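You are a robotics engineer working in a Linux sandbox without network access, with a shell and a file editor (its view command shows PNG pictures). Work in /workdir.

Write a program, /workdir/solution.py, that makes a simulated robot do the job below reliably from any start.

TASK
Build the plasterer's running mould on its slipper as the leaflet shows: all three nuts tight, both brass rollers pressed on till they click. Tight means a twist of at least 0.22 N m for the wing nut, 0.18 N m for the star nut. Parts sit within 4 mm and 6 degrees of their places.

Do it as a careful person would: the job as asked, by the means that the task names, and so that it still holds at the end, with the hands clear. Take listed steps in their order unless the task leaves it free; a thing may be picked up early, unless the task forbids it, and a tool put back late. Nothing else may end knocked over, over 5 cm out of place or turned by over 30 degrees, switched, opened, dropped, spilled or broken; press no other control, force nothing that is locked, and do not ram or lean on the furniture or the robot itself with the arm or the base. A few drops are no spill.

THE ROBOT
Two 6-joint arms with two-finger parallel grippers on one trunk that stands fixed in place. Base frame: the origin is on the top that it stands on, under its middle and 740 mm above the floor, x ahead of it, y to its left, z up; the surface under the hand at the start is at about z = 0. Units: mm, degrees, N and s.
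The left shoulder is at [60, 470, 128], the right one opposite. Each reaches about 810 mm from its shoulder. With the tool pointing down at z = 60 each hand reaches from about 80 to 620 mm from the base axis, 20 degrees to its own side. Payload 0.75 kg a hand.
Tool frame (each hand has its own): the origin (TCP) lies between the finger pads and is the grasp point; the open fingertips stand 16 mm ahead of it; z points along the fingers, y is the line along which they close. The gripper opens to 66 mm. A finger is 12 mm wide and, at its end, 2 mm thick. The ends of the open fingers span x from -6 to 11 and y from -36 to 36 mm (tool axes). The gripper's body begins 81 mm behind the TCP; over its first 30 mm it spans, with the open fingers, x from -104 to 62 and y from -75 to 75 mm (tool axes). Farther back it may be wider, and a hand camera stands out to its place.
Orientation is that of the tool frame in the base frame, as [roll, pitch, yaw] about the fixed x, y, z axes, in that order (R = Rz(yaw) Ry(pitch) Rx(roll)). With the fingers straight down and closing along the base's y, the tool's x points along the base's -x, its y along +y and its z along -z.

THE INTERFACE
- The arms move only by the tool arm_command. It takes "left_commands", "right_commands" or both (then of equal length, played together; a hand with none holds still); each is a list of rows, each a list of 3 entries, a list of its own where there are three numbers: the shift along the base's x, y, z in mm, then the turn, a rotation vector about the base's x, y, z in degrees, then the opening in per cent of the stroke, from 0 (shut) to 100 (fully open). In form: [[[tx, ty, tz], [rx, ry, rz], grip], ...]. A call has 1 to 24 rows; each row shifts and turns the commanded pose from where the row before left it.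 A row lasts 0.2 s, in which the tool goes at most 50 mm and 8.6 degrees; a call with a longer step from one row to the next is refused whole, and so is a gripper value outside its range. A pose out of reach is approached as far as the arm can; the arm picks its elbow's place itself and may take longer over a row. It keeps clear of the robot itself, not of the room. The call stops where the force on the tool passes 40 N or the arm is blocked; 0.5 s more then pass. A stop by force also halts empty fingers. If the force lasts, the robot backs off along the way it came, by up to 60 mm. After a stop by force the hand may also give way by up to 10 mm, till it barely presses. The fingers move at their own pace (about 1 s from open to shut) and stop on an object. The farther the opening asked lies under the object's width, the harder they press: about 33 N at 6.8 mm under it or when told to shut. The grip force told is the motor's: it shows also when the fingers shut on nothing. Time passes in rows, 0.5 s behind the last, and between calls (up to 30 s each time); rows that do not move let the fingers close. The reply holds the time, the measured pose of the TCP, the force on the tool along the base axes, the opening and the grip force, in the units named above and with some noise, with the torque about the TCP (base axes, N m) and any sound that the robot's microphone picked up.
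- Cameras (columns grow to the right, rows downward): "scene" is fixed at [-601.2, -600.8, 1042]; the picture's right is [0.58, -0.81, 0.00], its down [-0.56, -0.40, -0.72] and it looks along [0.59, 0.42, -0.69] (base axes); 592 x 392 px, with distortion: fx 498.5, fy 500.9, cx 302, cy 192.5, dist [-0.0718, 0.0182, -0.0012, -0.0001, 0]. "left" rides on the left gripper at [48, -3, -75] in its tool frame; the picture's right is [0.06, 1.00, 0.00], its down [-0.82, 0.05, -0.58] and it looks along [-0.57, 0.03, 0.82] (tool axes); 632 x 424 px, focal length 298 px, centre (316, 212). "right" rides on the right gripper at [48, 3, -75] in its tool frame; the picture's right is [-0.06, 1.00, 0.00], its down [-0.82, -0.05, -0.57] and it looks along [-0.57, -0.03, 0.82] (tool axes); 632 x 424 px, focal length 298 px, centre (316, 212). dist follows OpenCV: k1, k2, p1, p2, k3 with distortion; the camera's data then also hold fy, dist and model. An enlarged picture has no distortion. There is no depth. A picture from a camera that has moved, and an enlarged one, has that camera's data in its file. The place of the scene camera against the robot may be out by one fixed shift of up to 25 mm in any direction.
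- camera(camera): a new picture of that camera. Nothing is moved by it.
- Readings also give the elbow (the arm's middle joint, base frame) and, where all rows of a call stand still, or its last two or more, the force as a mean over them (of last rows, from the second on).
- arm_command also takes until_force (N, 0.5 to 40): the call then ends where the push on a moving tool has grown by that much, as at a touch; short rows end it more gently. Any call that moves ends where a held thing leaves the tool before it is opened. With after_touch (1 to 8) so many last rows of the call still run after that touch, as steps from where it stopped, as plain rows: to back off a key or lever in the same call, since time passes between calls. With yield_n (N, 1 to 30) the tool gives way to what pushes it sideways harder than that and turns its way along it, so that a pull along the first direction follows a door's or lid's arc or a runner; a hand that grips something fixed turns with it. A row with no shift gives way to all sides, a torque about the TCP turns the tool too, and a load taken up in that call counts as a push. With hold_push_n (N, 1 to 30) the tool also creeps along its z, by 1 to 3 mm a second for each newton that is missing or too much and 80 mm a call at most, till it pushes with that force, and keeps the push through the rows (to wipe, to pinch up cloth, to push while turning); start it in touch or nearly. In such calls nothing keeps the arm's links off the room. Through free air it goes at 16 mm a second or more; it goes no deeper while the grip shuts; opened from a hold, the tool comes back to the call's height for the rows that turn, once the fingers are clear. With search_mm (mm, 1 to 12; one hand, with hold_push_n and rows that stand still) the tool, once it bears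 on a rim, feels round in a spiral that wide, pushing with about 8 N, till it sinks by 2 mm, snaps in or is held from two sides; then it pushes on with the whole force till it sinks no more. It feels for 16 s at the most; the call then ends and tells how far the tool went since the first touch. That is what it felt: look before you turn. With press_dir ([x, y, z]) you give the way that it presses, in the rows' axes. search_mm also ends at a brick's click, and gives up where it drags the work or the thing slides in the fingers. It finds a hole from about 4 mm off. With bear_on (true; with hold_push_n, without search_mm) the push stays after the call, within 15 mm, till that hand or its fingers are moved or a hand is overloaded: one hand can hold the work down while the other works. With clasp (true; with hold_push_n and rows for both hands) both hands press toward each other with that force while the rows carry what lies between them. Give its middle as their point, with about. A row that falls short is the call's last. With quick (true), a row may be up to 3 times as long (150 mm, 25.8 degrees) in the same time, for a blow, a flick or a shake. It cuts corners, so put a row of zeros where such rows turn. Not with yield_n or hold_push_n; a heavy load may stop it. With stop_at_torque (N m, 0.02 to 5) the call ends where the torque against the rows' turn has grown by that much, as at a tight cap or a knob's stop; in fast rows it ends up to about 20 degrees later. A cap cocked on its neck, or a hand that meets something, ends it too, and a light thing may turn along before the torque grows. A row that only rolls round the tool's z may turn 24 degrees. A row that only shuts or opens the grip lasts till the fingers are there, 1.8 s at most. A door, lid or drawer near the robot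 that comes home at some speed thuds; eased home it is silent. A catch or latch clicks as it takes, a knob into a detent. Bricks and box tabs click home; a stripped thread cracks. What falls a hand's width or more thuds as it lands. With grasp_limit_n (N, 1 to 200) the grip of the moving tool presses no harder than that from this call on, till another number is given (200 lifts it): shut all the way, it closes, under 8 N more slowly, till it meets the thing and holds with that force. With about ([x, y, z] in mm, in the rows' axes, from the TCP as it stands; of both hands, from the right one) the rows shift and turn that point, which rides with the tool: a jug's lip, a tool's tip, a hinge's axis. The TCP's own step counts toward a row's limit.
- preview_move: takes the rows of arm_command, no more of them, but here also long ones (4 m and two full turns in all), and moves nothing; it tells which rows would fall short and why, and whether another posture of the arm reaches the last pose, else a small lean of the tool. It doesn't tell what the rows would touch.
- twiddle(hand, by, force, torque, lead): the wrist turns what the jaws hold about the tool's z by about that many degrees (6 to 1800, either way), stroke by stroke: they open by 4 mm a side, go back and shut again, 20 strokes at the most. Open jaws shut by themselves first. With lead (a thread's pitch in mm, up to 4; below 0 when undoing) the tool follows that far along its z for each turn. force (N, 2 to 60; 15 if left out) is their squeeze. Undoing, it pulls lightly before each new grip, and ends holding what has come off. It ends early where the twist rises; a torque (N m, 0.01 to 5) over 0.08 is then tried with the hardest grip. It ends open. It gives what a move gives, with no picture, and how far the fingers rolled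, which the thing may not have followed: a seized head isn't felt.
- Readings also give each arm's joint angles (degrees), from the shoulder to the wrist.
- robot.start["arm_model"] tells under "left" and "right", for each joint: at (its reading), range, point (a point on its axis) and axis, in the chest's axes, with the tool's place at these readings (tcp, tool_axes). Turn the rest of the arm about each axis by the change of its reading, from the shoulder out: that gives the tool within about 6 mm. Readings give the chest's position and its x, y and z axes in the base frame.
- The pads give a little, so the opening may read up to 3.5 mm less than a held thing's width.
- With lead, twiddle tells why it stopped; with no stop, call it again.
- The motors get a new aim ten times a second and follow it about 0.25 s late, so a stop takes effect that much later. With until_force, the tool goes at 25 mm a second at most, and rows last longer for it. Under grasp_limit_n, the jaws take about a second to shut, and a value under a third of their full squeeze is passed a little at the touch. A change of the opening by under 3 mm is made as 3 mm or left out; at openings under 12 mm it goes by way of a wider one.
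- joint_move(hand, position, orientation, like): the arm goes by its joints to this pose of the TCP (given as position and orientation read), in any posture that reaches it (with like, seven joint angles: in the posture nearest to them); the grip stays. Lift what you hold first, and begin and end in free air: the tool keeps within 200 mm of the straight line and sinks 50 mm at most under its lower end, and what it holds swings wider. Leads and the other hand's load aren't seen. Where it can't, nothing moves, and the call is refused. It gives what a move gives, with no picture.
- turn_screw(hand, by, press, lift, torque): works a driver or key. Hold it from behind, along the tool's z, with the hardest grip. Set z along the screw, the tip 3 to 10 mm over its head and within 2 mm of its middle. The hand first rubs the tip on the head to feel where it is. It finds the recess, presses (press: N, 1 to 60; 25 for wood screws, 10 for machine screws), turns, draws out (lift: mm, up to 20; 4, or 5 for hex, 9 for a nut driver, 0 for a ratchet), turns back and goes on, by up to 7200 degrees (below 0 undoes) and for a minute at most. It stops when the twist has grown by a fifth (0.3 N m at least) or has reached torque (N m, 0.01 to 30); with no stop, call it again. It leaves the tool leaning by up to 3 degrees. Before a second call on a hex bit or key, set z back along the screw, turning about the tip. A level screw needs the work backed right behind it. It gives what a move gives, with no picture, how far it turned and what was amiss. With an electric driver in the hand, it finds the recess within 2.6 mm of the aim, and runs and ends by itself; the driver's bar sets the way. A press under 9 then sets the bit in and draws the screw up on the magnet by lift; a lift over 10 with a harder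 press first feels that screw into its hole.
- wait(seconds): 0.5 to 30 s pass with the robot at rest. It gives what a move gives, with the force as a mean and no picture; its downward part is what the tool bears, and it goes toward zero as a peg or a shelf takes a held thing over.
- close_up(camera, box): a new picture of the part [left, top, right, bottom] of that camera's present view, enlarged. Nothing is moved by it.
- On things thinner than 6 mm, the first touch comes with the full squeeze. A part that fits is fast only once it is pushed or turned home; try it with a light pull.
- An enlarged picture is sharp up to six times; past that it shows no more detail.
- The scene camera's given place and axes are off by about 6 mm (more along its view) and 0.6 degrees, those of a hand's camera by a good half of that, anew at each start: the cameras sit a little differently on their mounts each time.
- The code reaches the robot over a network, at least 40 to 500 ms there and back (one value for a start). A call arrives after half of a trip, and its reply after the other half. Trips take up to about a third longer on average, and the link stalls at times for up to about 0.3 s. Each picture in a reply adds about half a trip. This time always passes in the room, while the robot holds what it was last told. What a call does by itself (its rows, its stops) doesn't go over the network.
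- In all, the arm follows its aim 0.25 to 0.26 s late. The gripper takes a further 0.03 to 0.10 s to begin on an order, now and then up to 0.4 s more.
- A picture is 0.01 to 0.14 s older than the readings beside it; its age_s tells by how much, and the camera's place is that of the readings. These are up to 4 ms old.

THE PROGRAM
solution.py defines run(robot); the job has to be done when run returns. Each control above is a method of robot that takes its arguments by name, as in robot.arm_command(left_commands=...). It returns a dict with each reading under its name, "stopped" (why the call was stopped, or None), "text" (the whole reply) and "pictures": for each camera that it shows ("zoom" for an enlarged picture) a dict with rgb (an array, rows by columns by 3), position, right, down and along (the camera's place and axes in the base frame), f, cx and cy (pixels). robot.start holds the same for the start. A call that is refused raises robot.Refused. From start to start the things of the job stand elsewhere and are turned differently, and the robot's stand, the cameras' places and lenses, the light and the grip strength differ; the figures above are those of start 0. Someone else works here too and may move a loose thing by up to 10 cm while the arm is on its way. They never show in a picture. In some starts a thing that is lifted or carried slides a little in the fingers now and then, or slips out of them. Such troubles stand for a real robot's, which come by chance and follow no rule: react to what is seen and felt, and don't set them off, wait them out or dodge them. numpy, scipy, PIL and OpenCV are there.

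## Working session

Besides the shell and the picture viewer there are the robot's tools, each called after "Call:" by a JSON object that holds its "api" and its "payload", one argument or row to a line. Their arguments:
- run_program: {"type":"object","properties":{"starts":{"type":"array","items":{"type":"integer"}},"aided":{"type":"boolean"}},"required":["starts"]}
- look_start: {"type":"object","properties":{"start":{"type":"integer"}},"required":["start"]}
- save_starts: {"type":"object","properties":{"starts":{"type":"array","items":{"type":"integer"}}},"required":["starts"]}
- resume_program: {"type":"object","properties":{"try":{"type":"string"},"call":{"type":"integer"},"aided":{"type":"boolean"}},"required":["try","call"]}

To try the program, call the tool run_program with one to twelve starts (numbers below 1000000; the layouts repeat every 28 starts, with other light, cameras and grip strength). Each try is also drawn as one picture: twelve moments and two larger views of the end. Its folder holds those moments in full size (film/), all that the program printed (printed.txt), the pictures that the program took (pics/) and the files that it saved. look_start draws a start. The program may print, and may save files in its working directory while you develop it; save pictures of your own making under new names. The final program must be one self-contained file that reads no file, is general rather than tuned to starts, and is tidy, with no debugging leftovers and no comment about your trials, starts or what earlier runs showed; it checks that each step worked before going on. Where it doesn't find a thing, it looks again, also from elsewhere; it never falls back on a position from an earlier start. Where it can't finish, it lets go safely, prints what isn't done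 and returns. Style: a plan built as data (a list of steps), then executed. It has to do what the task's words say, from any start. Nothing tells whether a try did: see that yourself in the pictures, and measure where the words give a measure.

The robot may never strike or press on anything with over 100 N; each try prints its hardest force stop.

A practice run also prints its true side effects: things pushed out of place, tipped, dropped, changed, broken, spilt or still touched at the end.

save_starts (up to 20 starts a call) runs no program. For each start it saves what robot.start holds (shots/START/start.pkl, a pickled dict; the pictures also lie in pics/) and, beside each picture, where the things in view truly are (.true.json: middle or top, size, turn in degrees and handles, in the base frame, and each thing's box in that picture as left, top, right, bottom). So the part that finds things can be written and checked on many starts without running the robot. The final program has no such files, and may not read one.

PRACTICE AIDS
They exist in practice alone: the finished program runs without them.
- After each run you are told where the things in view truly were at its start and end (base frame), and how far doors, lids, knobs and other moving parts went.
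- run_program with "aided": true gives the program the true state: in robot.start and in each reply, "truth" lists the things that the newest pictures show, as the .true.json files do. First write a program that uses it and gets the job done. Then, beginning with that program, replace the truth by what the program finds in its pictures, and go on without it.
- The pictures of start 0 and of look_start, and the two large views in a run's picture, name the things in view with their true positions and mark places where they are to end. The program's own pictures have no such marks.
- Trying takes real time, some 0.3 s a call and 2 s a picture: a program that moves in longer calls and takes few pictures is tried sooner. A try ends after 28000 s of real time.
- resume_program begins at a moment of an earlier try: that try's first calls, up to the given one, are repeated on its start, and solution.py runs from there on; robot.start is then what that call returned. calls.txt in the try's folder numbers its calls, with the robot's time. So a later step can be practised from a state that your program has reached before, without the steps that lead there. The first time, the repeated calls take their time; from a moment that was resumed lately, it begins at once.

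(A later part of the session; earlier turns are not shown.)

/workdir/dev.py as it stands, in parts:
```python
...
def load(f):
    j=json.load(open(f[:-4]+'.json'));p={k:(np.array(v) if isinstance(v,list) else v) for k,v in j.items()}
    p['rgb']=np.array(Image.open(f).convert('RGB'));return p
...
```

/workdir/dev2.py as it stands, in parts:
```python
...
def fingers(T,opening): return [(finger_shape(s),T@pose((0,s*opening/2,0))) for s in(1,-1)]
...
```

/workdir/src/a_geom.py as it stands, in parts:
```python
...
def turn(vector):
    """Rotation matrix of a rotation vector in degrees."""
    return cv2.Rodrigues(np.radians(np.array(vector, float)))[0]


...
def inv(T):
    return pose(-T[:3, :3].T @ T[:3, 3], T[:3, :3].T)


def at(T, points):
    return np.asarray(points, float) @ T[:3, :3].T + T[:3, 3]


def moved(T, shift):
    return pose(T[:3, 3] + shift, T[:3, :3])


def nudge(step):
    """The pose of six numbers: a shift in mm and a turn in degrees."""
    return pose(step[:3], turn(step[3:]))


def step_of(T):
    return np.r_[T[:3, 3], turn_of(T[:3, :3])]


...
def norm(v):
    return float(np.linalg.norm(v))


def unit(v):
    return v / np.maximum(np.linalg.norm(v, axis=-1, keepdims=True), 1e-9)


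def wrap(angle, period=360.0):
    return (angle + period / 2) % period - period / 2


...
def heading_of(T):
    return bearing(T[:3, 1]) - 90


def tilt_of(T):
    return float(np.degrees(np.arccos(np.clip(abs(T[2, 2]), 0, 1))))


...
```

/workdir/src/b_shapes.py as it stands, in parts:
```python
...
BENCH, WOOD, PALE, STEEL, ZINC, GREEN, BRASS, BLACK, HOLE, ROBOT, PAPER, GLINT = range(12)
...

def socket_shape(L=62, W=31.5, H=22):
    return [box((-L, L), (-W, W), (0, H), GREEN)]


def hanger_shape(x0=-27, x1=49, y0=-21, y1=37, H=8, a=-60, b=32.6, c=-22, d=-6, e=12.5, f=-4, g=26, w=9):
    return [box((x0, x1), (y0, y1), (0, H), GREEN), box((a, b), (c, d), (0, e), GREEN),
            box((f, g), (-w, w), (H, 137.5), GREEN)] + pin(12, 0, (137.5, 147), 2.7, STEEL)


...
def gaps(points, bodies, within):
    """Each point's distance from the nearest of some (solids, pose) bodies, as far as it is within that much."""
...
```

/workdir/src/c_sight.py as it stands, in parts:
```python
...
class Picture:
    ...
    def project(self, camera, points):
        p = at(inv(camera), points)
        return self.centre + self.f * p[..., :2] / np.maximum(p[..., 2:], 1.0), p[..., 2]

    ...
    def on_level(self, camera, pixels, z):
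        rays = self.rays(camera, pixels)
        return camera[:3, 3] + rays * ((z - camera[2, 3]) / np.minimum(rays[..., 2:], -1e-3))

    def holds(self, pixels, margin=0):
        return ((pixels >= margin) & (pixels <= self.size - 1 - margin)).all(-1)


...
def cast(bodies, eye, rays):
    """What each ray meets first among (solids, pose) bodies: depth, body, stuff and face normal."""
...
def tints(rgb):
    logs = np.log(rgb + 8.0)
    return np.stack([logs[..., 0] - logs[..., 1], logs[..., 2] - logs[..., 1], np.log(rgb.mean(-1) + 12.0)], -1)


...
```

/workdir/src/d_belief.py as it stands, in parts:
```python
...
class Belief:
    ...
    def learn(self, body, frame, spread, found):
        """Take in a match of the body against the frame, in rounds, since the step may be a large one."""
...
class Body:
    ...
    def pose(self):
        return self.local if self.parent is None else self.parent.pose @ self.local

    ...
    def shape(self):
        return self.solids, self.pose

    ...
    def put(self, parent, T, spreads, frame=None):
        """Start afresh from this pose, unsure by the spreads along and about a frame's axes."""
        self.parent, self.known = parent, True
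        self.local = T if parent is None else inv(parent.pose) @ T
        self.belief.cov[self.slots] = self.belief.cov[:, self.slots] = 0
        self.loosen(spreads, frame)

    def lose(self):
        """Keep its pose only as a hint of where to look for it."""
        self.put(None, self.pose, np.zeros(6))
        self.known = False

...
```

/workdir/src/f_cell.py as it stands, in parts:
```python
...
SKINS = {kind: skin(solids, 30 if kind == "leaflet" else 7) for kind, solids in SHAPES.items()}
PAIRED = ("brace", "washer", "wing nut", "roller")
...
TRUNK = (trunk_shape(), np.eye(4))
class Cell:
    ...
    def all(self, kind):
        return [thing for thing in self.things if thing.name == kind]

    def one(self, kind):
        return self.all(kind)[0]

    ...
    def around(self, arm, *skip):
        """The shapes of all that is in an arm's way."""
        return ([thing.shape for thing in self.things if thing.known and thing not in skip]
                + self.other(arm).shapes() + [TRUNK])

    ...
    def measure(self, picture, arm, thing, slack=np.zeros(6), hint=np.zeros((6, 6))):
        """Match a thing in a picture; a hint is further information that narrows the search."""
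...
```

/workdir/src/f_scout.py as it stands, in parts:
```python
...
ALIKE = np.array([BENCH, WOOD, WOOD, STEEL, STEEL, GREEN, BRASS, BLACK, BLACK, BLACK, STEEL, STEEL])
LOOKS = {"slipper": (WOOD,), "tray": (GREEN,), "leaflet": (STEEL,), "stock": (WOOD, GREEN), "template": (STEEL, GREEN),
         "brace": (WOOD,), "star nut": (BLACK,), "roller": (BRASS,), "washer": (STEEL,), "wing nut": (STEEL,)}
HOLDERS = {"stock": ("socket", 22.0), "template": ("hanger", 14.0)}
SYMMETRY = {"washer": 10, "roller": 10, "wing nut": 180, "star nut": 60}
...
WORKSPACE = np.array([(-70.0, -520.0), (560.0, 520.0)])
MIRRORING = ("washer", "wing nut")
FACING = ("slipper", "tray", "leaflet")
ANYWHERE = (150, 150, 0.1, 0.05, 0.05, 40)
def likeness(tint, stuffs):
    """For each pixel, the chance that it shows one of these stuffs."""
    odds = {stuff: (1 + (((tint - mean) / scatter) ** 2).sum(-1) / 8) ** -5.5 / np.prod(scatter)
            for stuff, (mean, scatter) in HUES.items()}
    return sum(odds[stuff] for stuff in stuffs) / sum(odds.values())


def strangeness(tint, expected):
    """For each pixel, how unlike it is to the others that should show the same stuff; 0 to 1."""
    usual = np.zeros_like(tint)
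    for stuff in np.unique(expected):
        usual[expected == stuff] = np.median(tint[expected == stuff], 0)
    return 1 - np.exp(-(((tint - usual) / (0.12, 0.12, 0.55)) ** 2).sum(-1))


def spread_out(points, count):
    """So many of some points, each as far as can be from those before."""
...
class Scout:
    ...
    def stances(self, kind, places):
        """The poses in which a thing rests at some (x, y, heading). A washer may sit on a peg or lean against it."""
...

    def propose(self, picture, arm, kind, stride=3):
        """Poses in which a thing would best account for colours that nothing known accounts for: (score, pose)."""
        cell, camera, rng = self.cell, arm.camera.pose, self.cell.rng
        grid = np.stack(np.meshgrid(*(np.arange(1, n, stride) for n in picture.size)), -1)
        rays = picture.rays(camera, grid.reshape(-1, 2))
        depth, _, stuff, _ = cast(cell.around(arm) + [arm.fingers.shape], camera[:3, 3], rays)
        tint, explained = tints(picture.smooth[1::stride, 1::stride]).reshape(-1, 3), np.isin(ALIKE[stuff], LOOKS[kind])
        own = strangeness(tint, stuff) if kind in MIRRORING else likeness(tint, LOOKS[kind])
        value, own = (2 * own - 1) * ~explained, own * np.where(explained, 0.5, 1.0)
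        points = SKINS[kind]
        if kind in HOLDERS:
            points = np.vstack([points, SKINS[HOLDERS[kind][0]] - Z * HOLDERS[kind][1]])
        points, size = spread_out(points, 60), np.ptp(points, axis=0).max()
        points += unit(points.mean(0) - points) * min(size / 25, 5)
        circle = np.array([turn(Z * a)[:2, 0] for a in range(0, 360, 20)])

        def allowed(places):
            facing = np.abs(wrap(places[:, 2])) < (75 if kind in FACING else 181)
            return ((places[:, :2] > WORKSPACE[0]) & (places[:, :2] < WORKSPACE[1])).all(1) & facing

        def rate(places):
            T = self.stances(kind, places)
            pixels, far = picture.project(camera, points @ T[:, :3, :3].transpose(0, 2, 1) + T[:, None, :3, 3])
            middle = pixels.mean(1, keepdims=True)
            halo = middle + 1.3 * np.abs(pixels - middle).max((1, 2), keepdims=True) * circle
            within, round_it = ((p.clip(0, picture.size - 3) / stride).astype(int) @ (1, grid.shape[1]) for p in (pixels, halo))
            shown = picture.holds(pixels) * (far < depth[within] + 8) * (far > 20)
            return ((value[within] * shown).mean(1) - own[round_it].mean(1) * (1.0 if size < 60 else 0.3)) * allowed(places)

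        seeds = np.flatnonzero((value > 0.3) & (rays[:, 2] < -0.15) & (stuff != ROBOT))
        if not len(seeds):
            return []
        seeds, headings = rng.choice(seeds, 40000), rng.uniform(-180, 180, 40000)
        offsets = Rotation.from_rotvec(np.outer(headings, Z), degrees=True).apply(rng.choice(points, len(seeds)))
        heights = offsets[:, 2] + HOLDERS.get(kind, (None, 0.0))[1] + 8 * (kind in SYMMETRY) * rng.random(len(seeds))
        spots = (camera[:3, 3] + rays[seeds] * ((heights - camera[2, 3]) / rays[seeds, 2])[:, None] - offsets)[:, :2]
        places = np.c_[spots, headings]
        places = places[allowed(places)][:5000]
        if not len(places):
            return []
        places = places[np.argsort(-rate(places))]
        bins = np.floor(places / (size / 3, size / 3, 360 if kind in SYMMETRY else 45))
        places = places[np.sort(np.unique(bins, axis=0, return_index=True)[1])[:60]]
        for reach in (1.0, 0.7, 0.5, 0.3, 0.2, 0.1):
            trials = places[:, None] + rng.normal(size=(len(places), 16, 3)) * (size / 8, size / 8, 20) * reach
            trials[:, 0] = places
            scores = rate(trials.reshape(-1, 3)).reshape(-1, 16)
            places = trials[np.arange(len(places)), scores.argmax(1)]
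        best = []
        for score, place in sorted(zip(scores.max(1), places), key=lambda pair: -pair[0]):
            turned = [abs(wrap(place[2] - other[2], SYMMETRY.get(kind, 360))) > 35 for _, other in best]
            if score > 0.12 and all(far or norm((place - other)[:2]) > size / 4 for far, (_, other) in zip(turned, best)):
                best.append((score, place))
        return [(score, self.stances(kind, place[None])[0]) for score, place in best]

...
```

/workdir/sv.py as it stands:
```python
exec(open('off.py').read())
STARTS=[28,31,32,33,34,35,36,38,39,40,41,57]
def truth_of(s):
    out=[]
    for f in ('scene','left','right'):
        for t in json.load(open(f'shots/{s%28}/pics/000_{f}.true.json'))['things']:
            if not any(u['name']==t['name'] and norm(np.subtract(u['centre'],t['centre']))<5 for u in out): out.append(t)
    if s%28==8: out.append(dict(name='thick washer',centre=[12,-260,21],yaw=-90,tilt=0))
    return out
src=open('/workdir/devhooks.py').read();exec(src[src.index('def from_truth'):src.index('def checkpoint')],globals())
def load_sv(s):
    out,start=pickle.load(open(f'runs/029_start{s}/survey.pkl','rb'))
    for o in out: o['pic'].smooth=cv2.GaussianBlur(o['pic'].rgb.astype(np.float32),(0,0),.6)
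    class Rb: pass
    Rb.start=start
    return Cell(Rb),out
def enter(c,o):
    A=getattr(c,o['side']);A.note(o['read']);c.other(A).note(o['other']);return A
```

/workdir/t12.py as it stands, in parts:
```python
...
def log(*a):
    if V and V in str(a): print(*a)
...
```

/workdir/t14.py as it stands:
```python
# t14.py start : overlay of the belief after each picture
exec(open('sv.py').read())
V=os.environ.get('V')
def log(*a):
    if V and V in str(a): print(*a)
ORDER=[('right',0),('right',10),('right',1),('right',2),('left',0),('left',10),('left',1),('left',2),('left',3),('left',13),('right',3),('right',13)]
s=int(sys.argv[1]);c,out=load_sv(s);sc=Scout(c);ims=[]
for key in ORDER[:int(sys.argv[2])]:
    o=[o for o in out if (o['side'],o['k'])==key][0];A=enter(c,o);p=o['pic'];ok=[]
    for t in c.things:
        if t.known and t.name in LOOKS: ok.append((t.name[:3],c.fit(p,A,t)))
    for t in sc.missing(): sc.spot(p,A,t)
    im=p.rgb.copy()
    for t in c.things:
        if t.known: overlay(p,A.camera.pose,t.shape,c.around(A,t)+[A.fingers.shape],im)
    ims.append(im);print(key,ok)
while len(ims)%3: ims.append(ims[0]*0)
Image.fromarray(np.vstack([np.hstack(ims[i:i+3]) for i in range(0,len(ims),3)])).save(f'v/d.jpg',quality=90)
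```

View /workdir/v/d.jpg

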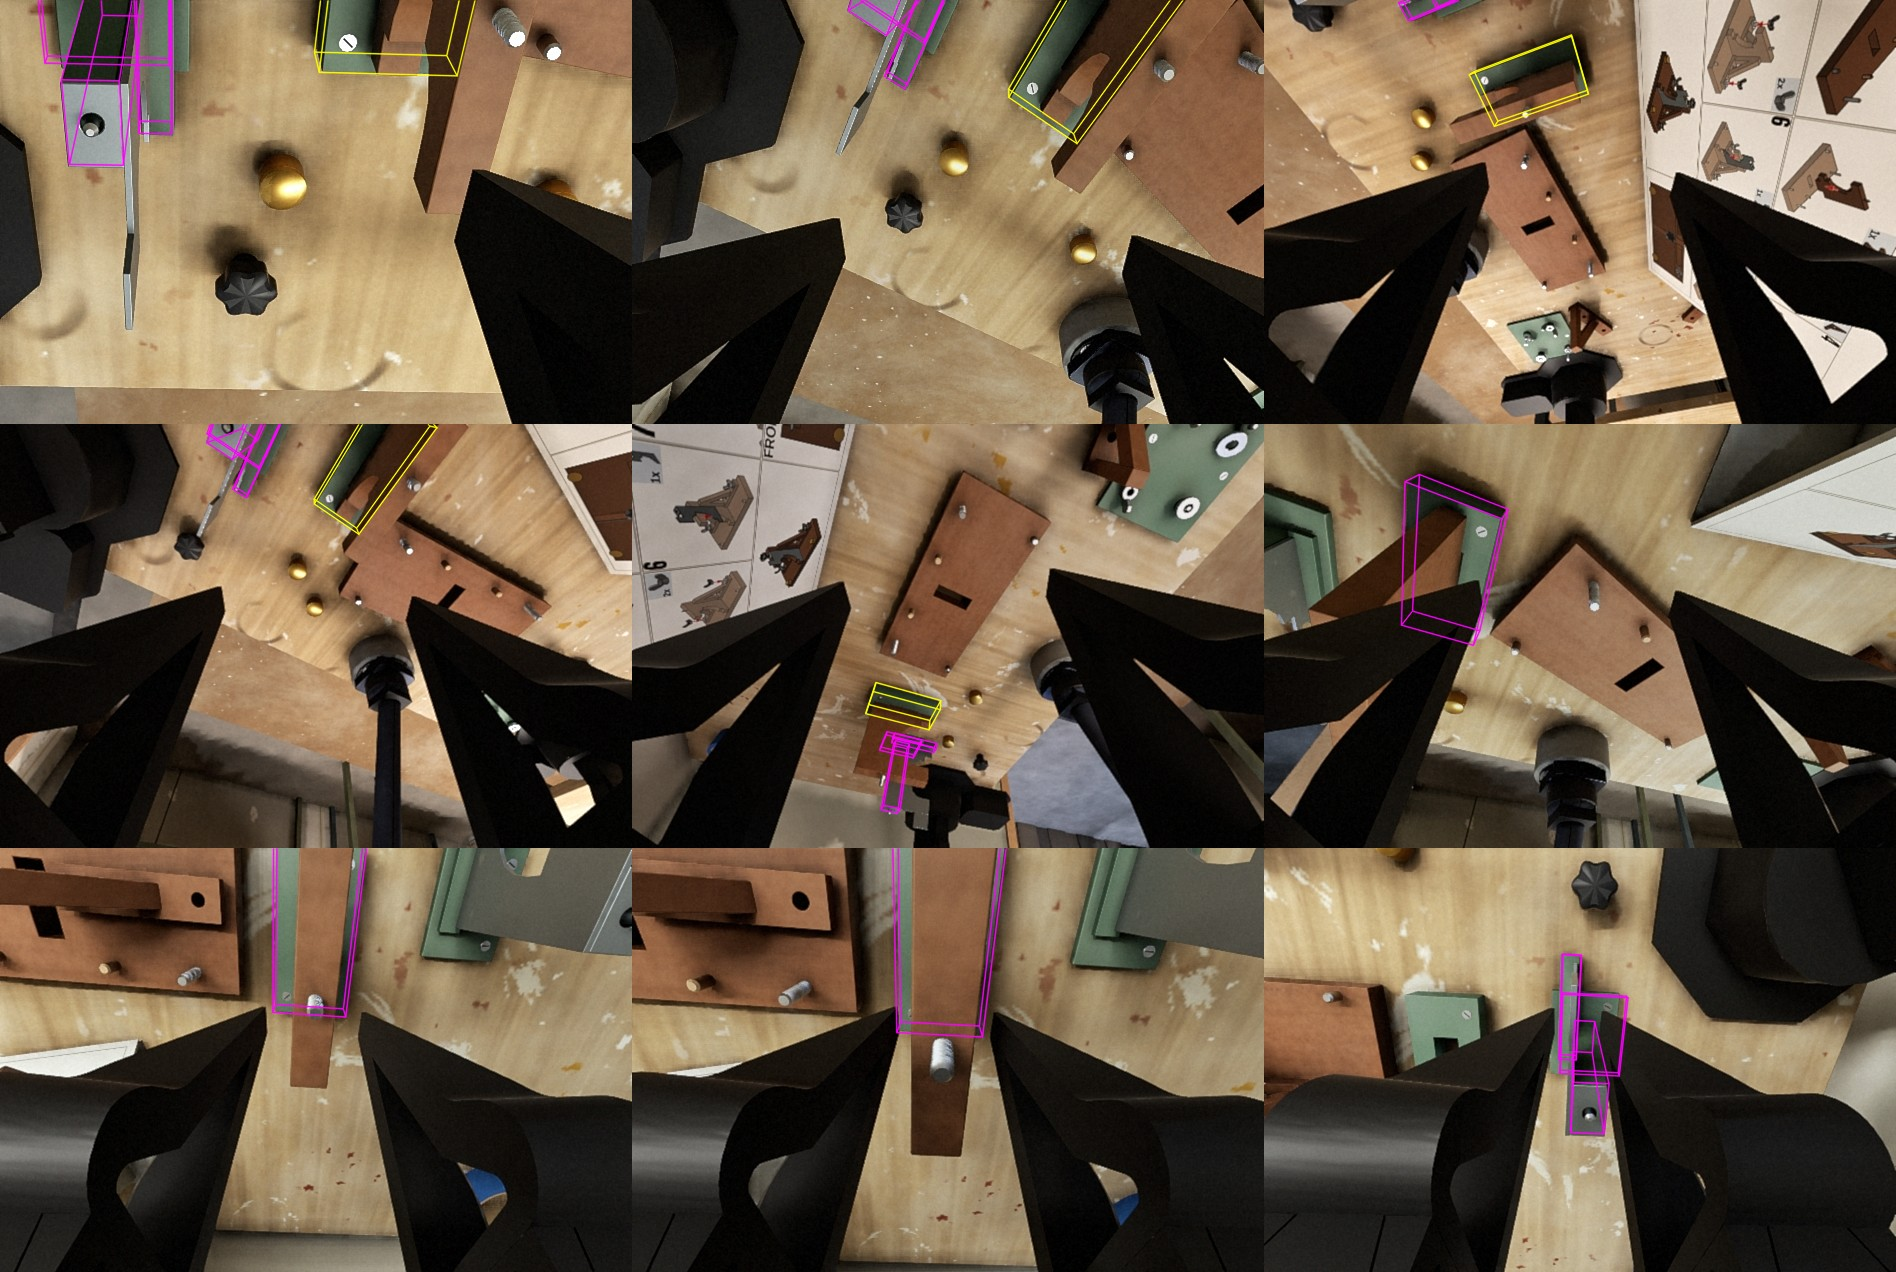

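```bash
cd /workdir && python3 - <<'E'
p='src/b_shapes.py';s=open(p).read()
s=s.replace('def socket_shape(L=62, W=31.5, H=22)','def socket_shape(L=60, W=30, H=22)')
s=s.replace('def hanger_shape(x0=-27, x1=49, y0=-21, y1=37,','def hanger_shape(x0=-30, x1=50, y0=-30, y1=30,')
open(p,'w').write(s)
p='src/f_scout.py';s=open(p).read()
a=s.index('    def propose(');
s=s[:a]+'''    def propose(self, picture, arm, kind, stride=3):
        """Poses in which a thing would best account for colours that nothing known accounts for: (score, pose)."""
        cell, camera, rng = self.cell, arm.camera.pose, self.cell.rng
        grid = np.stack(np.meshgrid(*(np.arange(1, n, stride) for n in picture.size)), -1)
        rays = picture.rays(camera, grid.reshape(-1, 2))
        depth, _, stuff, _ = cast(cell.around(arm) + [arm.fingers.shape], camera[:3, 3], rays)
        robot = cv2.dilate(np.uint8(stuff == ROBOT).reshape(grid.shape[:2]), np.ones((5, 5))).ravel() > 0
        tint, explained = tints(picture.smooth[1::stride, 1::stride]).reshape(-1, 3), np.isin(ALIKE[stuff], LOOKS[kind]) | robot
        own = strangeness(tint, stuff) if kind in MIRRORING else likeness(tint, LOOKS[kind])
        value, own = (2 * own - 1) * ~explained, own * np.where(explained, 0.4, 1.0)
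        holder, foot = HOLDERS.get(kind, (None, 0.0))
        points = SKINS[kind] if holder is None else np.vstack([SKINS[kind], SKINS[holder] - Z * foot])
        points, size = spread_out(points, 60), np.ptp(points, axis=0).max()
        points += unit(points.mean(0) - points) * min(size / 25, 5)
        circle = np.array([turn(Z * a)[:2, 0] for a in range(0, 360, 20)])

        def allowed(places):
            facing = np.abs(wrap(places[:, 2])) < (75 if kind in FACING else 181)
            return ((places[:, :2] > WORKSPACE[0]) & (places[:, :2] < WORKSPACE[1])).all(1) & facing

        def rate(places):
            T = self.stances(kind, places)
            pixels, far = picture.project(camera, points @ T[:, :3, :3].transpose(0, 2, 1) + T[:, None, :3, 3])
            middle = pixels.mean(1, keepdims=True)
            halo = middle + 1.3 * np.abs(pixels - middle).max((1, 2), keepdims=True) * circle
            within, round_it = ((p.clip(0, picture.size - 3) / stride).astype(int) @ (1, grid.shape[1]) for p in (pixels, halo))
            shown = picture.holds(pixels) * (far < depth[within] + 8) * (far > 20)
            return ((value[within] * shown).mean(1) - own[round_it].mean(1) * (1.0 if size < 60 else 0.3)) * allowed(places)

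        seeds = np.flatnonzero((value > 0.3) & (rays[:, 2] < -0.15))
        if not len(seeds):
            return []
        seeds, headings = rng.choice(seeds, 40000), rng.uniform(-180, 180, 40000)
        offsets = Rotation.from_rotvec(np.outer(headings, Z), degrees=True).apply(rng.choice(points, len(seeds)))
        heights = offsets[:, 2] + foot + 8 * (kind in SYMMETRY) * rng.random(len(seeds))
        spots = camera[:3, 3] + rays[seeds] * ((heights - camera[2, 3]) / rays[seeds, 2])[:, None] - offsets
        places = np.c_[spots[:, :2], headings]
        places = places[allowed(places)][:5000]
        if not len(places):
            return []
        places = places[np.argsort(-rate(places))]
        bins = np.floor(places / (size / 3, size / 3, 360 if kind in SYMMETRY else 45))
        places = places[np.sort(np.unique(bins, axis=0, return_index=True)[1])[:60]]
        for reach in (1.0, 0.7, 0.5, 0.3, 0.2, 0.1):
            trials = places[:, None] + rng.normal(size=(len(places), 16, 3)) * (size / 8, size / 8, 20) * reach
            trials[:, 0] = places
            scores = rate(trials.reshape(-1, 3)).reshape(-1, 16)
            places = trials[np.arange(len(places)), scores.argmax(1)]
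        best, solid = [], [body.shape for body in cell.things if body.known] + [TRUNK]
        for score, T in sorted(zip(scores.max(1), self.stances(kind, places)), key=lambda pair: -pair[0]):
            like = [U for _, U in best if norm(T[:3, 3] - U[:3, 3]) < size / 4
                    and abs(wrap(heading_of(T) - heading_of(U), SYMMETRY.get(kind, 360))) < 35]
            if score > 0.15 and not like and (gaps(at(T, points), solid, 1) < -2).mean() < 0.15:
                best.append((score, T))
        return best

    def suppose(self, thing, T):
        """Note a thing as standing somewhere near this pose, in its holder if it has one."""
        if thing.name in HOLDERS:
            name, foot = HOLDERS[thing.name]
            self.cell.one(name).put(None, moved(T, -Z * foot), ANYWHERE)
            thing.put(self.cell.one(name), T, (0.7, 0.7, 0.5, 0.5, 0.5, 0.7))
        elif tilt_of(T) > 5:
            thing.put(None, T, (150, 150, 1, 3, 3, 1), pose(T[:3, 3]))
        else:
            thing.put(None, T, ANYWHERE)

    def try_at(self, picture, arm, thing, T):
        """Match a thing near a pose without noting anything; gives the pose tried last, the match and its spread."""
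        size = np.ptp(SKINS[thing.name], axis=0).max()
        for narrow in (1.0, 0.4):
            self.suppose(thing, T)
            ray = unit(at(inv(T), arm.camera.pose[:3, 3]))
            hint = block_diag((np.eye(3) - np.outer(ray, ray)) / (2 + size / 25) ** 2, np.diag((0, 0, (15 if size < 60 else 7) ** -2.0)))
            found, spread = self.cell.measure(picture, arm, thing, hint=hint / narrow ** 2)
            for body in (thing.parent or thing, thing):
                body.lose()
            if narrow < 1 or found is None or found.quality < 0.4 or found.count < 30:
                return T, found, spread
            seen = picture.project(arm.camera.pose, at(T, found.step[:3]))[0]
            place = np.r_[picture.on_level(arm.camera.pose, seen, T[2, 3])[:2], heading_of(T @ nudge(found.step))]
            T = self.stances(thing.name, place[None])[0]

    def spot(self, picture, arm, thing):
        """Look for a thing in a picture and note it if it is clearly there. Gives the poses that looked likely."""
        twins = [twin.pose[:3, 3] for twin in self.cell.all(thing.name) if twin.known]
        likely = [(score, T) for score, T in self.propose(picture, arm, thing.name)
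                  if all(norm(T[:3, 3] - twin) > 20 for twin in twins)]
        likely = [(score, T) for score, T in likely[:6] if score > 0.5 * likely[0][0]]
        tried = []
        for score, T in likely:
            T, found, spread = self.try_at(picture, arm, thing, T)
            log('   spot', thing.name, 'score %.2f' % score, step_of(T), found and 'q %.2f n %d' % (found.quality, found.count), found and found.step)
            if found is not None and found.count >= (35 if thing.name in SYMMETRY else 80) and score > 0.25:
                tried.append((found.quality - 2 / found.count, len(tried), T, found, spread))
        if tried:
            quality, _, T, found, spread = max(tried)
            rivals = [other for other, _, U, _, _ in tried if thing.name not in PAIRED + tuple(SYMMETRY)
                      and abs(wrap(heading_of(U) - heading_of(T))) > 35]
            if quality > max([0.7] + [other + 0.12 for other in rivals]):
                self.suppose(thing, T)
                self.cell.belief.learn(thing, arm.camera, spread, found)
                log('   FOUND', thing.name, step_of(thing.pose))
        return likely
'''
open(p,'w').write(s)
E
python3 t12.py 28 31 32 33 34 35 > o0.txt 2>&1 & python3 t12.py 36 38 39 40 41 57 > o1.txt 2>&1; wait; cat o0.txt o1.txt | cut -c1-330
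```

```text
START 28 38s
   slip r0 4/0 | stoc r1 6/-0 | BAD temp r1 297/71 | brac r0 4/-0 | brac r2 5/-0 | wash r10 3/-4 | wash r10 3/-1 | wing r10 3/-0 | wing r10 4/0 | star l1 5/0 | roll l0 5/-4 | roll l10 4/5 | tray r0 3/-0 | BAD leaf l1 94/-1
START 31 31s
   slip r0 2/0 | stoc r1 2/-0 | temp l0 3/-0 | brac r0 2/-0 | brac r2 1/-0 | wash r10 3/-3 | wash r10 3/0 | wing r10 3/0 | wing r10 3/-0 | star l0 3/0 | roll l0 3/-5 | roll l10 2/2 | tray r0 2/-0 | leaf r2 2/0
START 32 35s
   slip r0 8/0 | stoc r1 9/0 | temp l10 10/0 | brac r0 6/-0 | brac r2 5/-0 | wash r10 6/4 | wash r10 6/0 | wing r10 7/1 | wing r10 6/1 | MISSING star nut | roll r0 10/2 | roll l0 10/-1 | tray r0 6/0 | leaf r2 8/1
START 33 54s
   slip r0 3/1 | stoc r1 3/0 | BAD temp l0 11/159 | brac r0 2/1 | brac r0 4/0 | wash r10 1/-4 | wash r10 1/2 | wing r10 2/-0 | wing r13 3/1 | star l10 3/-0 | roll r0 3/-2 | roll l10 3/-3 | tray r10 2/0 | leaf r2 5/1
START 34 41s
   slip r0 0/0 | stoc r1 1/-0 | BAD temp l10 9/161 | brac r0 1/0 | brac r1 1/-0 | wash r10 2/-4 | wash r10 2/-3 | wing r10 1/1 | wing r10 2/-0 | star l13 2/-0 | roll l10 2/-0 | roll l13 1/4 | tray r0 2/0 | MISSING leaflet
START 35 41s
   slip r0 8/0 | stoc r1 8/-0 | temp l10 6/-0 | brac r0 10/-0 | brac r0 9/-1 | wash r10 10/1 | wash r10 9/-5 | wing r10 10/-1 | wing r10 10/0 | star l1 7/0 | roll l10 8/3 | roll l10 9/3 | tray r0 10/-0 | MISSING leaflet
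START 36 45s
   slip r0 4/-0 | stoc r1 3/-0 | temp l0 1/-0 | brac r0 4/-0 | brac r2 4/0 | wash r10 5/-3 | wash r10 5/3 | wing r10 5/0 | wing r10 5/-0 | star l10 3/-0 | roll l10 3/2 | roll l10 2/-2 | tray r0 5/-0 | leaflet notruth [448.88  25.02  -0.    -0.02  -0.01  15.76]
START 38 40s
   slip r0 5/-0 | stoc r1 5/0 | temp l0 5/0 | brac r0 5/1 | brac r0 6/0 | wash r10 5/1 | wash r10 5/1 | wing r10 5/-0 | wing r1 5/0 | star l10 5/0 | roll l10 4/-2 | MISSING roller | tray r0 5/0 | MISSING leaflet
START 39 47s
   slip r0 4/-0 | stoc r1 3/-0 | temp l0 2/0 | brac r0 4/-0 | brac r0 3/-0 | wash r10 5/3 | MISSING washer | wing r10 4/1 | wing r10 4/0 | star l1 3/0 | roll l10 4/-0 | MISSING roller | tray r0 4/0 | leaf l2 4/-0
START 40 47s
   slip r0 3/-1 | stoc r1 3/-0 | temp l0 2/-0 | brac r0 4/0 | brac r2 3/-0 | wash r10 4/-5 | wash r10 4/3 | wing r10 5/-0 | wing r10 4/-0 | star l13 2/-0 | roll r0 3/0 | roll r0 3/0 | tray r10 4/-0 | leaf l2 4/-0
START 41 51s
   slip r0 6/-0 | stoc r1 7/-1 | temp l10 8/-1 | brac r0 5/-1 | brac r2 7/-1 | wash r10 3/-1 | wash r10 4/2 | wing r10 4/-0 | wing r10 4/-0 | MISSING star nut | roll l10 5/-5 | roll l10 6/-4 | tray r10 4/-0 | MISSING leaflet
START 57 36s
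   slip r0 4/-1 | stoc r1 4/-0 | temp l0 3/-0 | brac r0 5/0 | brac r0 5/-0 | wash r10 6/-1 | wash r10 6/2 | wing r10 5/0 | wing r10 5/0 | MISSING star nut | roll l10 5/-1 | roll l10 5/2 | tray r0 6/-0 | MISSING leaflet
```

```bash
cd /workdir && (V=leaflet python3 t14.py 38 12 | grep -v "^(.*\[(" | cut -c1-150; cp v/d.jpg v/d38.jpg) > o0.txt & cd /workdir; sleep 5; V="star" python3 t14.py 41 12 | cut -c1-140 > o1.txt; wait; cat o0.txt o1.txt
```

```text
('right', 0) []
   spot leaflet score 0.30 [504.63  14.65   0.     0.     0.   -44.82] q 0.10 n 52 [-12.06   7.66   0.04  -0.    -0.03  -1.7 ]
   spot leaflet score 0.27 [ 460.65 -126.38    0.      0.      0.    -11.69] q 1.00 n 68 [-0. -0.  0. -0. -0.  0.]
   spot leaflet score 0.22 [ 420.97 -255.09    0.      0.      0.    -16.17] q 0.13 n 221 [ 2.72 -0.77  0.06 -0.01 -0.01  1.72]
   spot leaflet score 0.21 [ 538.63 -235.7     0.      0.      0.     53.81] q 0.09 n 129 [-23.99  35.33   0.1   -0.01  -0.   -19.86]
   spot leaflet score 0.19 [ 338.33 -189.74    0.      0.      0.    -34.66] q 0.12 n 122 [32.27 46.73  0.13  0.01 -0.03 -3.09]
   spot leaflet score 0.17 [508.17 110.35   0.     0.     0.     3.4 ] q 0.05 n 73 [-2.79 62.72 -0.06 -0.01  0.    3.48]
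   spot leaflet score 0.69 [559.53  40.56   0.     0.     0.   -50.84] q 0.19 n 124 [-43.62 -31.37   0.07   0.01  -0.02  11.24]
   spot leaflet score 0.67 [551.21 -70.61   0.     0.     0.   -73.11] q 0.13 n 101 [-29.58  34.01   0.23   0.02  -0.03 -15.44]
   spot leaflet score 0.62 [ 464.39 -107.14    0.      0.      0.    -10.76] q 0.97 n 200 [ 0.62  0.58 -0.83  0.18  0.02  0.03]
   spot leaflet score 0.56 [ 554.68 -101.7     0.      0.      0.     44.05] q 0.09 n 249 [  8.89 -13.95  -0.02   0.     0.     0.04]
   spot leaflet score 0.48 [501.45  80.56   0.     0.     0.   -10.75] q 0.48 n 122 [ 0.53  1.2  -0.96  0.04  0.08  0.01]
   spot leaflet score 0.47 [530.69  21.22   0.     0.     0.    57.14] q 0.09 n 262 [-72.51  28.32   0.02  -0.    -0.    -5.23]
   FOUND leaflet [ 465.65 -105.75   -0.01    0.02   -0.01  -10.56]
('right', 0) []
('right', 10) [('sli', None), ('bra', np.True_)]
   spot star nut score 0.32 [ 88.88 206.22   0.     0.     0.   141.14] q 1.00 n 29 [ 6.62 -3.78 -5.74  0.    0.02  3.72]
('right', 1) [('sli', np.True_), ('bra', np.True_), ('was', np.True_), ('win', None)]
('right', 2) [('sli', np.True_), ('sto', None), ('bra', None), ('was', None), ('win', None)]
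('left', 0) [('sli', np.True_), ('sto', np.True_), ('bra', None), ('bra', None), ('was', None), ('win', None)]
('left', 10) [('sli', np.True_), ('sto', np.True_), ('bra', None), ('bra', None), ('was', None), ('win', None)]
('left', 1) [('sli', np.True_), ('sto', np.True_), ('tem', None), ('bra', np.True_), ('bra', np.True_), ('was', None), ('win', None), ('rol'
('left', 2) [('sli', np.True_), ('sto', np.True_), ('tem', None), ('bra', None), ('bra', None), ('was', None), ('win', None), ('rol', None),
('left', 3) [('sli', np.True_), ('sto', np.True_), ('tem', np.True_), ('bra', None), ('bra', None), ('was', None), ('win', None), ('rol', np
('left', 13) [('sli', np.True_), ('sto', np.True_), ('tem', np.True_), ('bra', None), ('bra', None), ('was', None), ('win', None), ('rol', n
('right', 3) [('sli', np.True_), ('sto', None), ('tem', None), ('bra', np.True_), ('bra', None), ('was', None), ('win', np.True_), ('rol', N
('right', 13) [('sli', np.True_), ('sto', None), ('tem', None), ('bra', np.True_), ('bra', None), ('was', None), ('win', np.True_), ('rol', 
```

View /workdir/v/d.jpg

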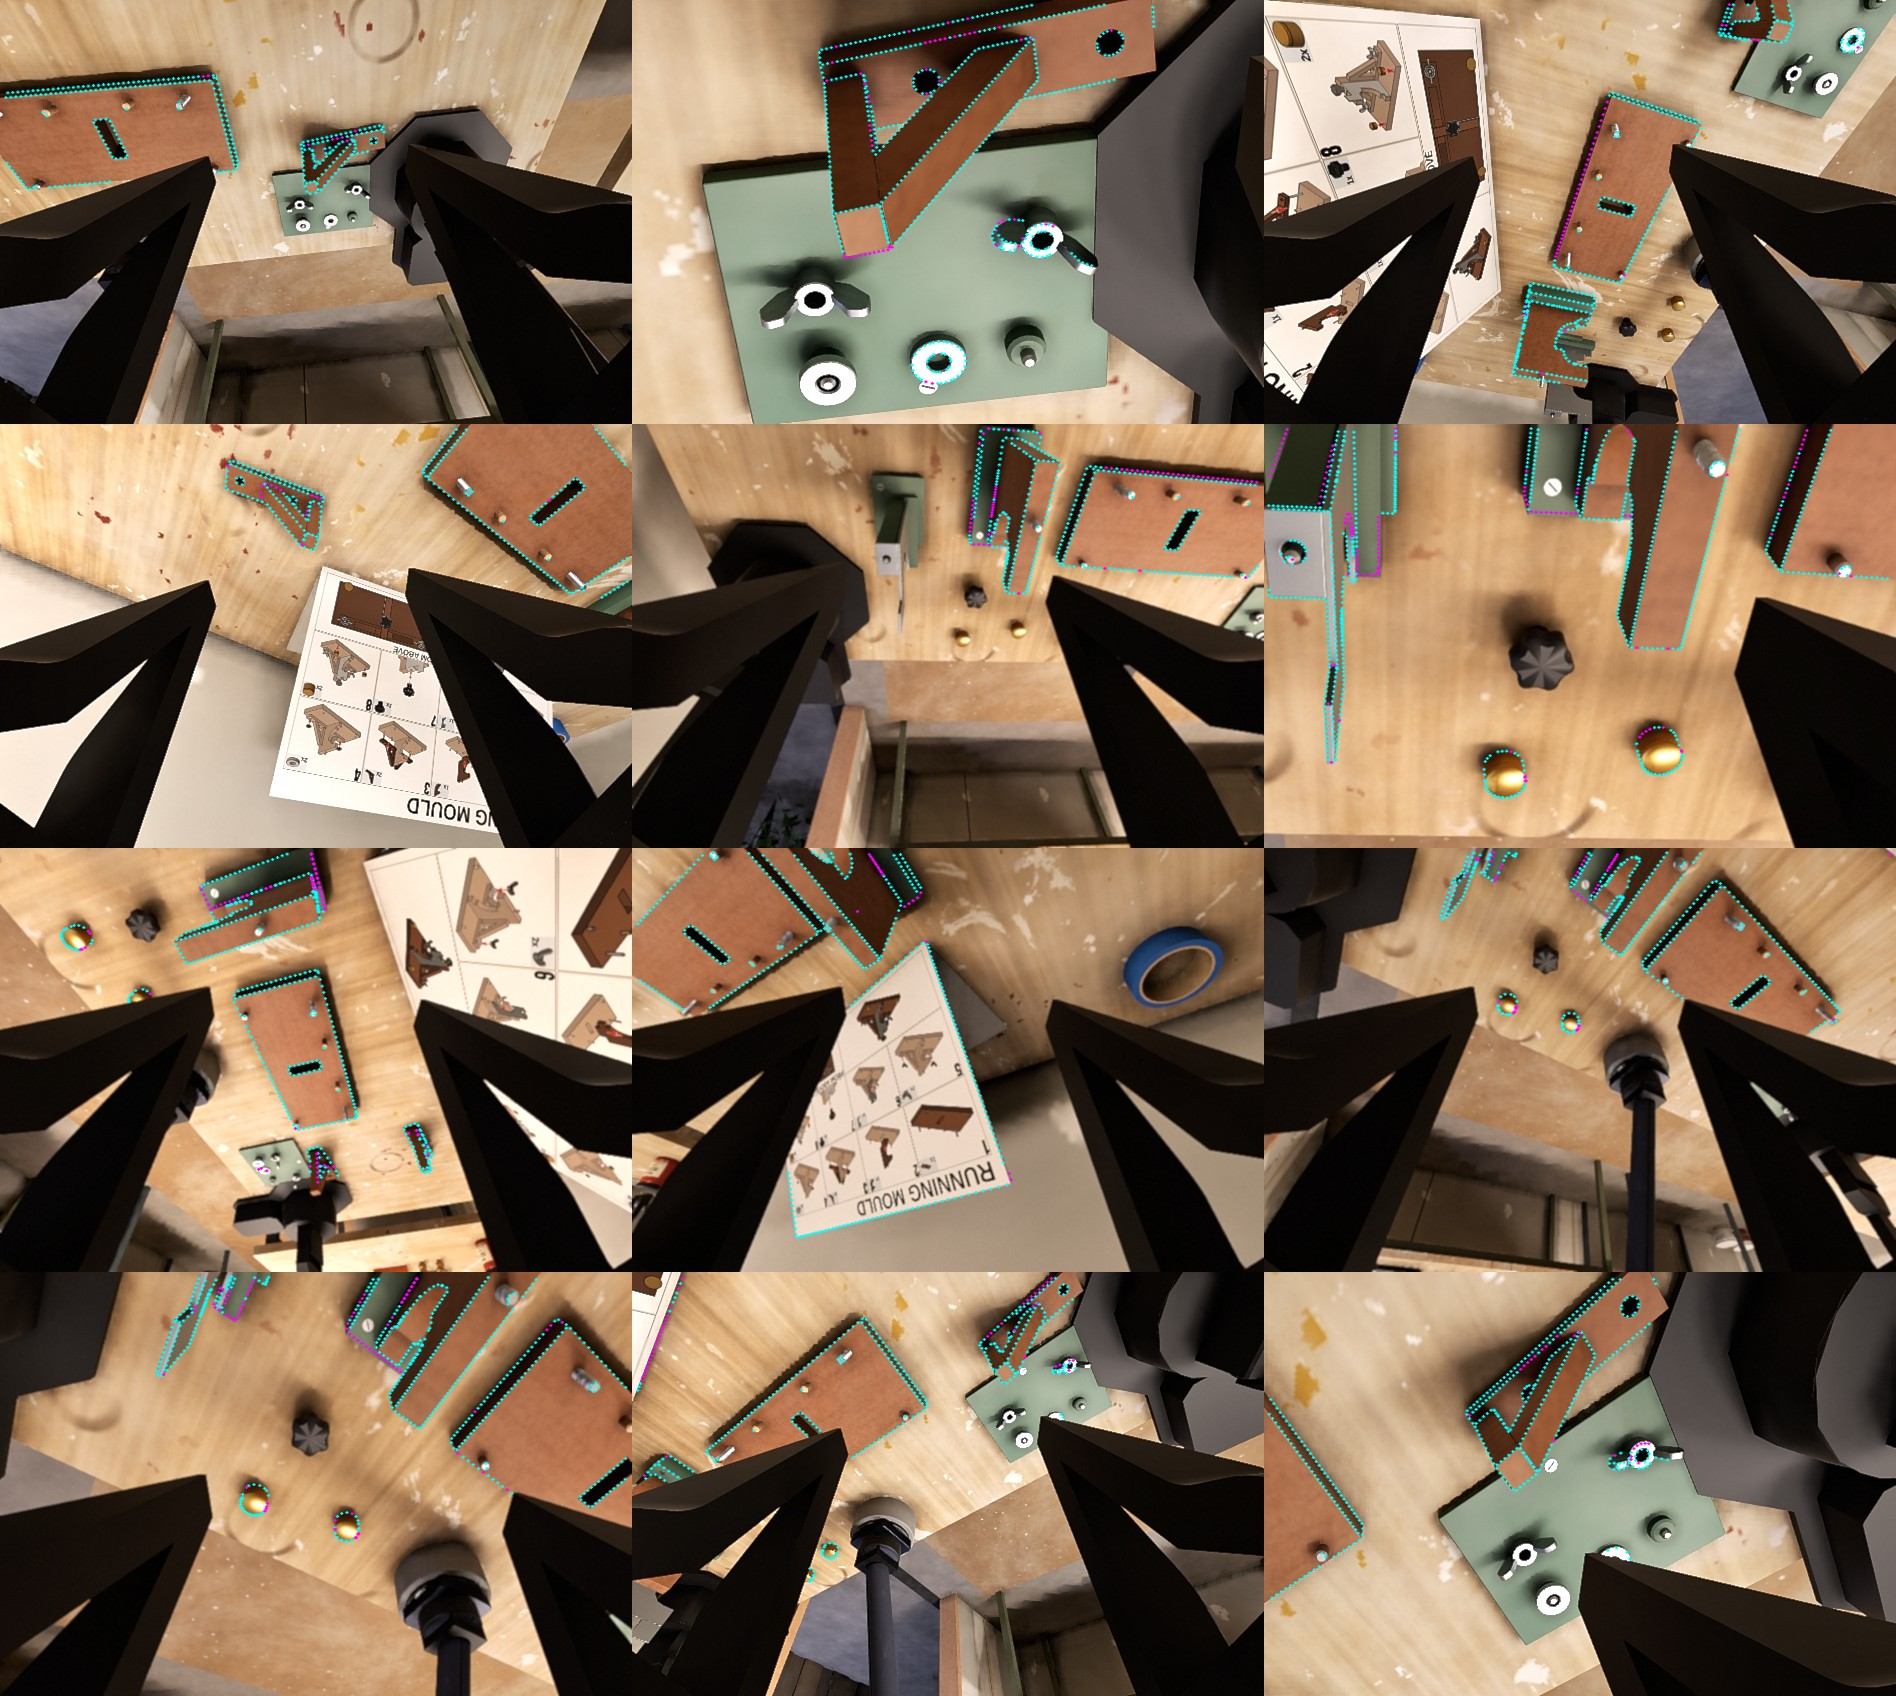

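```bash
cd /workdir && cat > t16.py <<'E'
exec(open('off.py').read())
D=pickle.load(open('col0.pkl','rb'))+pickle.load(open('col1.pkl','rb'))
N='BENCH WOOD PALE STEEL ZINC GREEN BRASS BLACK HOLE ROBOT PAPER GLINT'.split()
def feats(d,mode):
    t=d['tint'].copy()
    if mode:
        b=np.median(d['tint'][d['st']==0],0) if (d['st']==0).sum()>500 else np.array([.16,-.28,5.1])
        t=t-(b-np.array([.16,-.28,5.1]))*np.array(mode)
    return t
for mode in (None,(1,1,0),(1,1,1)):
    H={}
    for k,ks in ((BENCH,[BENCH]),(WOOD,[WOOD]),(STEEL,[ZINC,PAPER]),(GREEN,[GREEN]),(BRASS,[BRASS]),(BLACK,[BLACK])):
        v=[]
        for d in D:
            m=feats(d,mode)[np.isin(d['st'],ks)]
            if len(m)>30: v.append(m[rng.integers(len(m),size=200)])
        v=np.vstack(v);H[k]=(np.median(v,0),(np.percentile(v,90,0)-np.percentile(v,10,0))/2.56);print(N[k],H[k][0],H[k][1])
    HUES.update(H)
    for k,own in ((WOOD,(WOOD,)),(GREEN,(GREEN,)),(PAPER,(STEEL,)),(ZINC,(STEEL,GREEN)),(BRASS,(BRASS,)),(BLACK,(BLACK,)),(BLACK,(BLACK,STEEL))):
        a=[];b=[]
        for d in D:
            if (d['st']==k).sum()>30:
                L=likeness(feats(d,mode),own);a.append(L[d['st']==k].mean());b.append(L[d['st']==0].mean())
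        print('  ',mode,N[k],own,'own',np.percentile(a,[0,5,20,50]),'bench',np.percentile(b,[50,90,100]))
E
python3 t16.py; V=tray python3 t14.py 41 2 | cut -c1-150
```

```text
BENCH [ 0.16 -0.27  5.09] [0.05 0.07 0.22]
WOOD [ 0.41 -0.35  4.7 ] [0.08 0.09 0.41]
STEEL [ 0.04 -0.07  5.06] [0.09 0.09 0.44]
GREEN [-0.13 -0.18  4.63] [0.05 0.07 0.58]
BRASS [ 0.26 -0.75  4.85] [0.21 0.34 0.61]
BLACK [ 0.06 -0.04  4.  ] [0.06 0.06 0.52]
   None WOOD (1,) own [0.35 0.56 0.79 0.89] bench [0.05 0.13 0.29]
   None GREEN (5,) own [0.55 0.66 0.81 0.9 ] bench [0.   0.01 0.01]
   None PAPER (3,) own [0.23 0.3  0.57 0.68] bench [0.05 0.16 0.29]
   None ZINC (3, 5) own [0.25 0.36 0.53 0.71] bench [0.04 0.12 0.26]
   None BRASS (6,) own [0.66 0.67 0.7  0.77] bench [0.04 0.06 0.08]
   None BLACK (7,) own [0.58 0.7  0.79 0.88] bench [0.   0.01 0.02]
   None BLACK (7, 3) own [0.84 0.91 0.93 0.96] bench [0.03 0.1  0.19]
BENCH [ 0.16 -0.28  5.09] [0.04 0.05 0.22]
WOOD [ 0.41 -0.37  4.7 ] [0.08 0.11 0.41]
STEEL [ 0.04 -0.07  5.06] [0.08 0.1  0.44]
GREEN [-0.13 -0.2   4.61] [0.06 0.07 0.58]
BRASS [ 0.24 -0.73  4.85] [0.21 0.35 0.61]
BLACK [ 0.03 -0.01  4.  ] [0.05 0.05 0.53]
   (1, 1, 0) WOOD (1,) own [0.48 0.6  0.81 0.89] bench [0.05 0.09 0.12]
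   (1, 1, 0) GREEN (5,) own [0.62 0.72 0.82 0.89] bench [0.   0.01 0.01]
   (1, 1, 0) PAPER (3,) own [0.25 0.31 0.63 0.7 ] bench [0.06 0.11 0.12]
   (1, 1, 0) ZINC (3, 5) own [0.53 0.61 0.7  0.74] bench [0.07 0.11 0.15]
   (1, 1, 0) BRASS (6,) own [0.66 0.67 0.72 0.77] bench [0.03 0.04 0.05]
   (1, 1, 0) BLACK (7,) own [0.67 0.76 0.84 0.91] bench [0.   0.   0.01]
   (1, 1, 0) BLACK (7, 3) own [0.86 0.88 0.93 0.96] bench [0.06 0.11 0.16]
BENCH [ 0.16 -0.28  5.1 ] [0.04 0.05 0.17]
WOOD [ 0.41 -0.37  4.71] [0.08 0.11 0.41]
STEEL [ 0.04 -0.07  5.14] [0.09 0.1  0.43]
GREEN [-0.13 -0.2   4.67] [0.06 0.07 0.51]
BRASS [ 0.24 -0.73  4.92] [0.21 0.35 0.61]
BLACK [ 0.03 -0.01  4.07] [0.05 0.05 0.5 ]
   (1, 1, 1) WOOD (1,) own [0.49 0.58 0.79 0.89] bench [0.05 0.09 0.13]
   (1, 1, 1) GREEN (5,) own [0.7  0.75 0.85 0.9 ] bench [0.   0.01 0.01]
   (1, 1, 1) PAPER (3,) own [0.25 0.35 0.64 0.7 ] bench [0.06 0.11 0.12]
   (1, 1, 1) ZINC (3, 5) own [0.57 0.62 0.72 0.76] bench [0.06 0.11 0.16]
   (1, 1, 1) BRASS (6,) own [0.66 0.68 0.73 0.77] bench [0.02 0.03 0.05]
   (1, 1, 1) BLACK (7,) own [0.76 0.81 0.83 0.9 ] bench [0.   0.   0.01]
   (1, 1, 1) BLACK (7, 3) own [0.85 0.88 0.92 0.96] bench [0.06 0.12 0.14]
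('right', 0) []
   spot tray score 0.25 [  27.89 -295.29    0.      0.      0.    -89.81] q 0.61 n 198 [ 0.   -0.11 -0.17 -0.04  0.02  0.  ]
   spot tray score 0.25 [  43.1  -310.07    0.      0.      0.      0.17] q 0.97 n 194 [-0.68 -0.05 -0.92  0.03 -0.    0.  ]
   spot tray score 0.23 [  27.86 -295.27    0.      0.      0.     90.2 ] q 0.60 n 199 [-0.02  0.1  -0.2   0.04 -0.02 -0.  ]
   spot tray score 0.20 [  51.57 -319.5     0.      0.      0.    -61.52] q 0.11 n 168 [ 6.25 -6.61  0.04 -0.   -0.   -7.86]
   spot tray score 0.17 [ -10.12 -308.56    0.      0.      0.     -3.41] q 0.34 n 163 [13.98 -0.82 -0.77  0.01 -0.03  3.51]
('right', 10) [('sli', None), ('bra', np.True_)]
```

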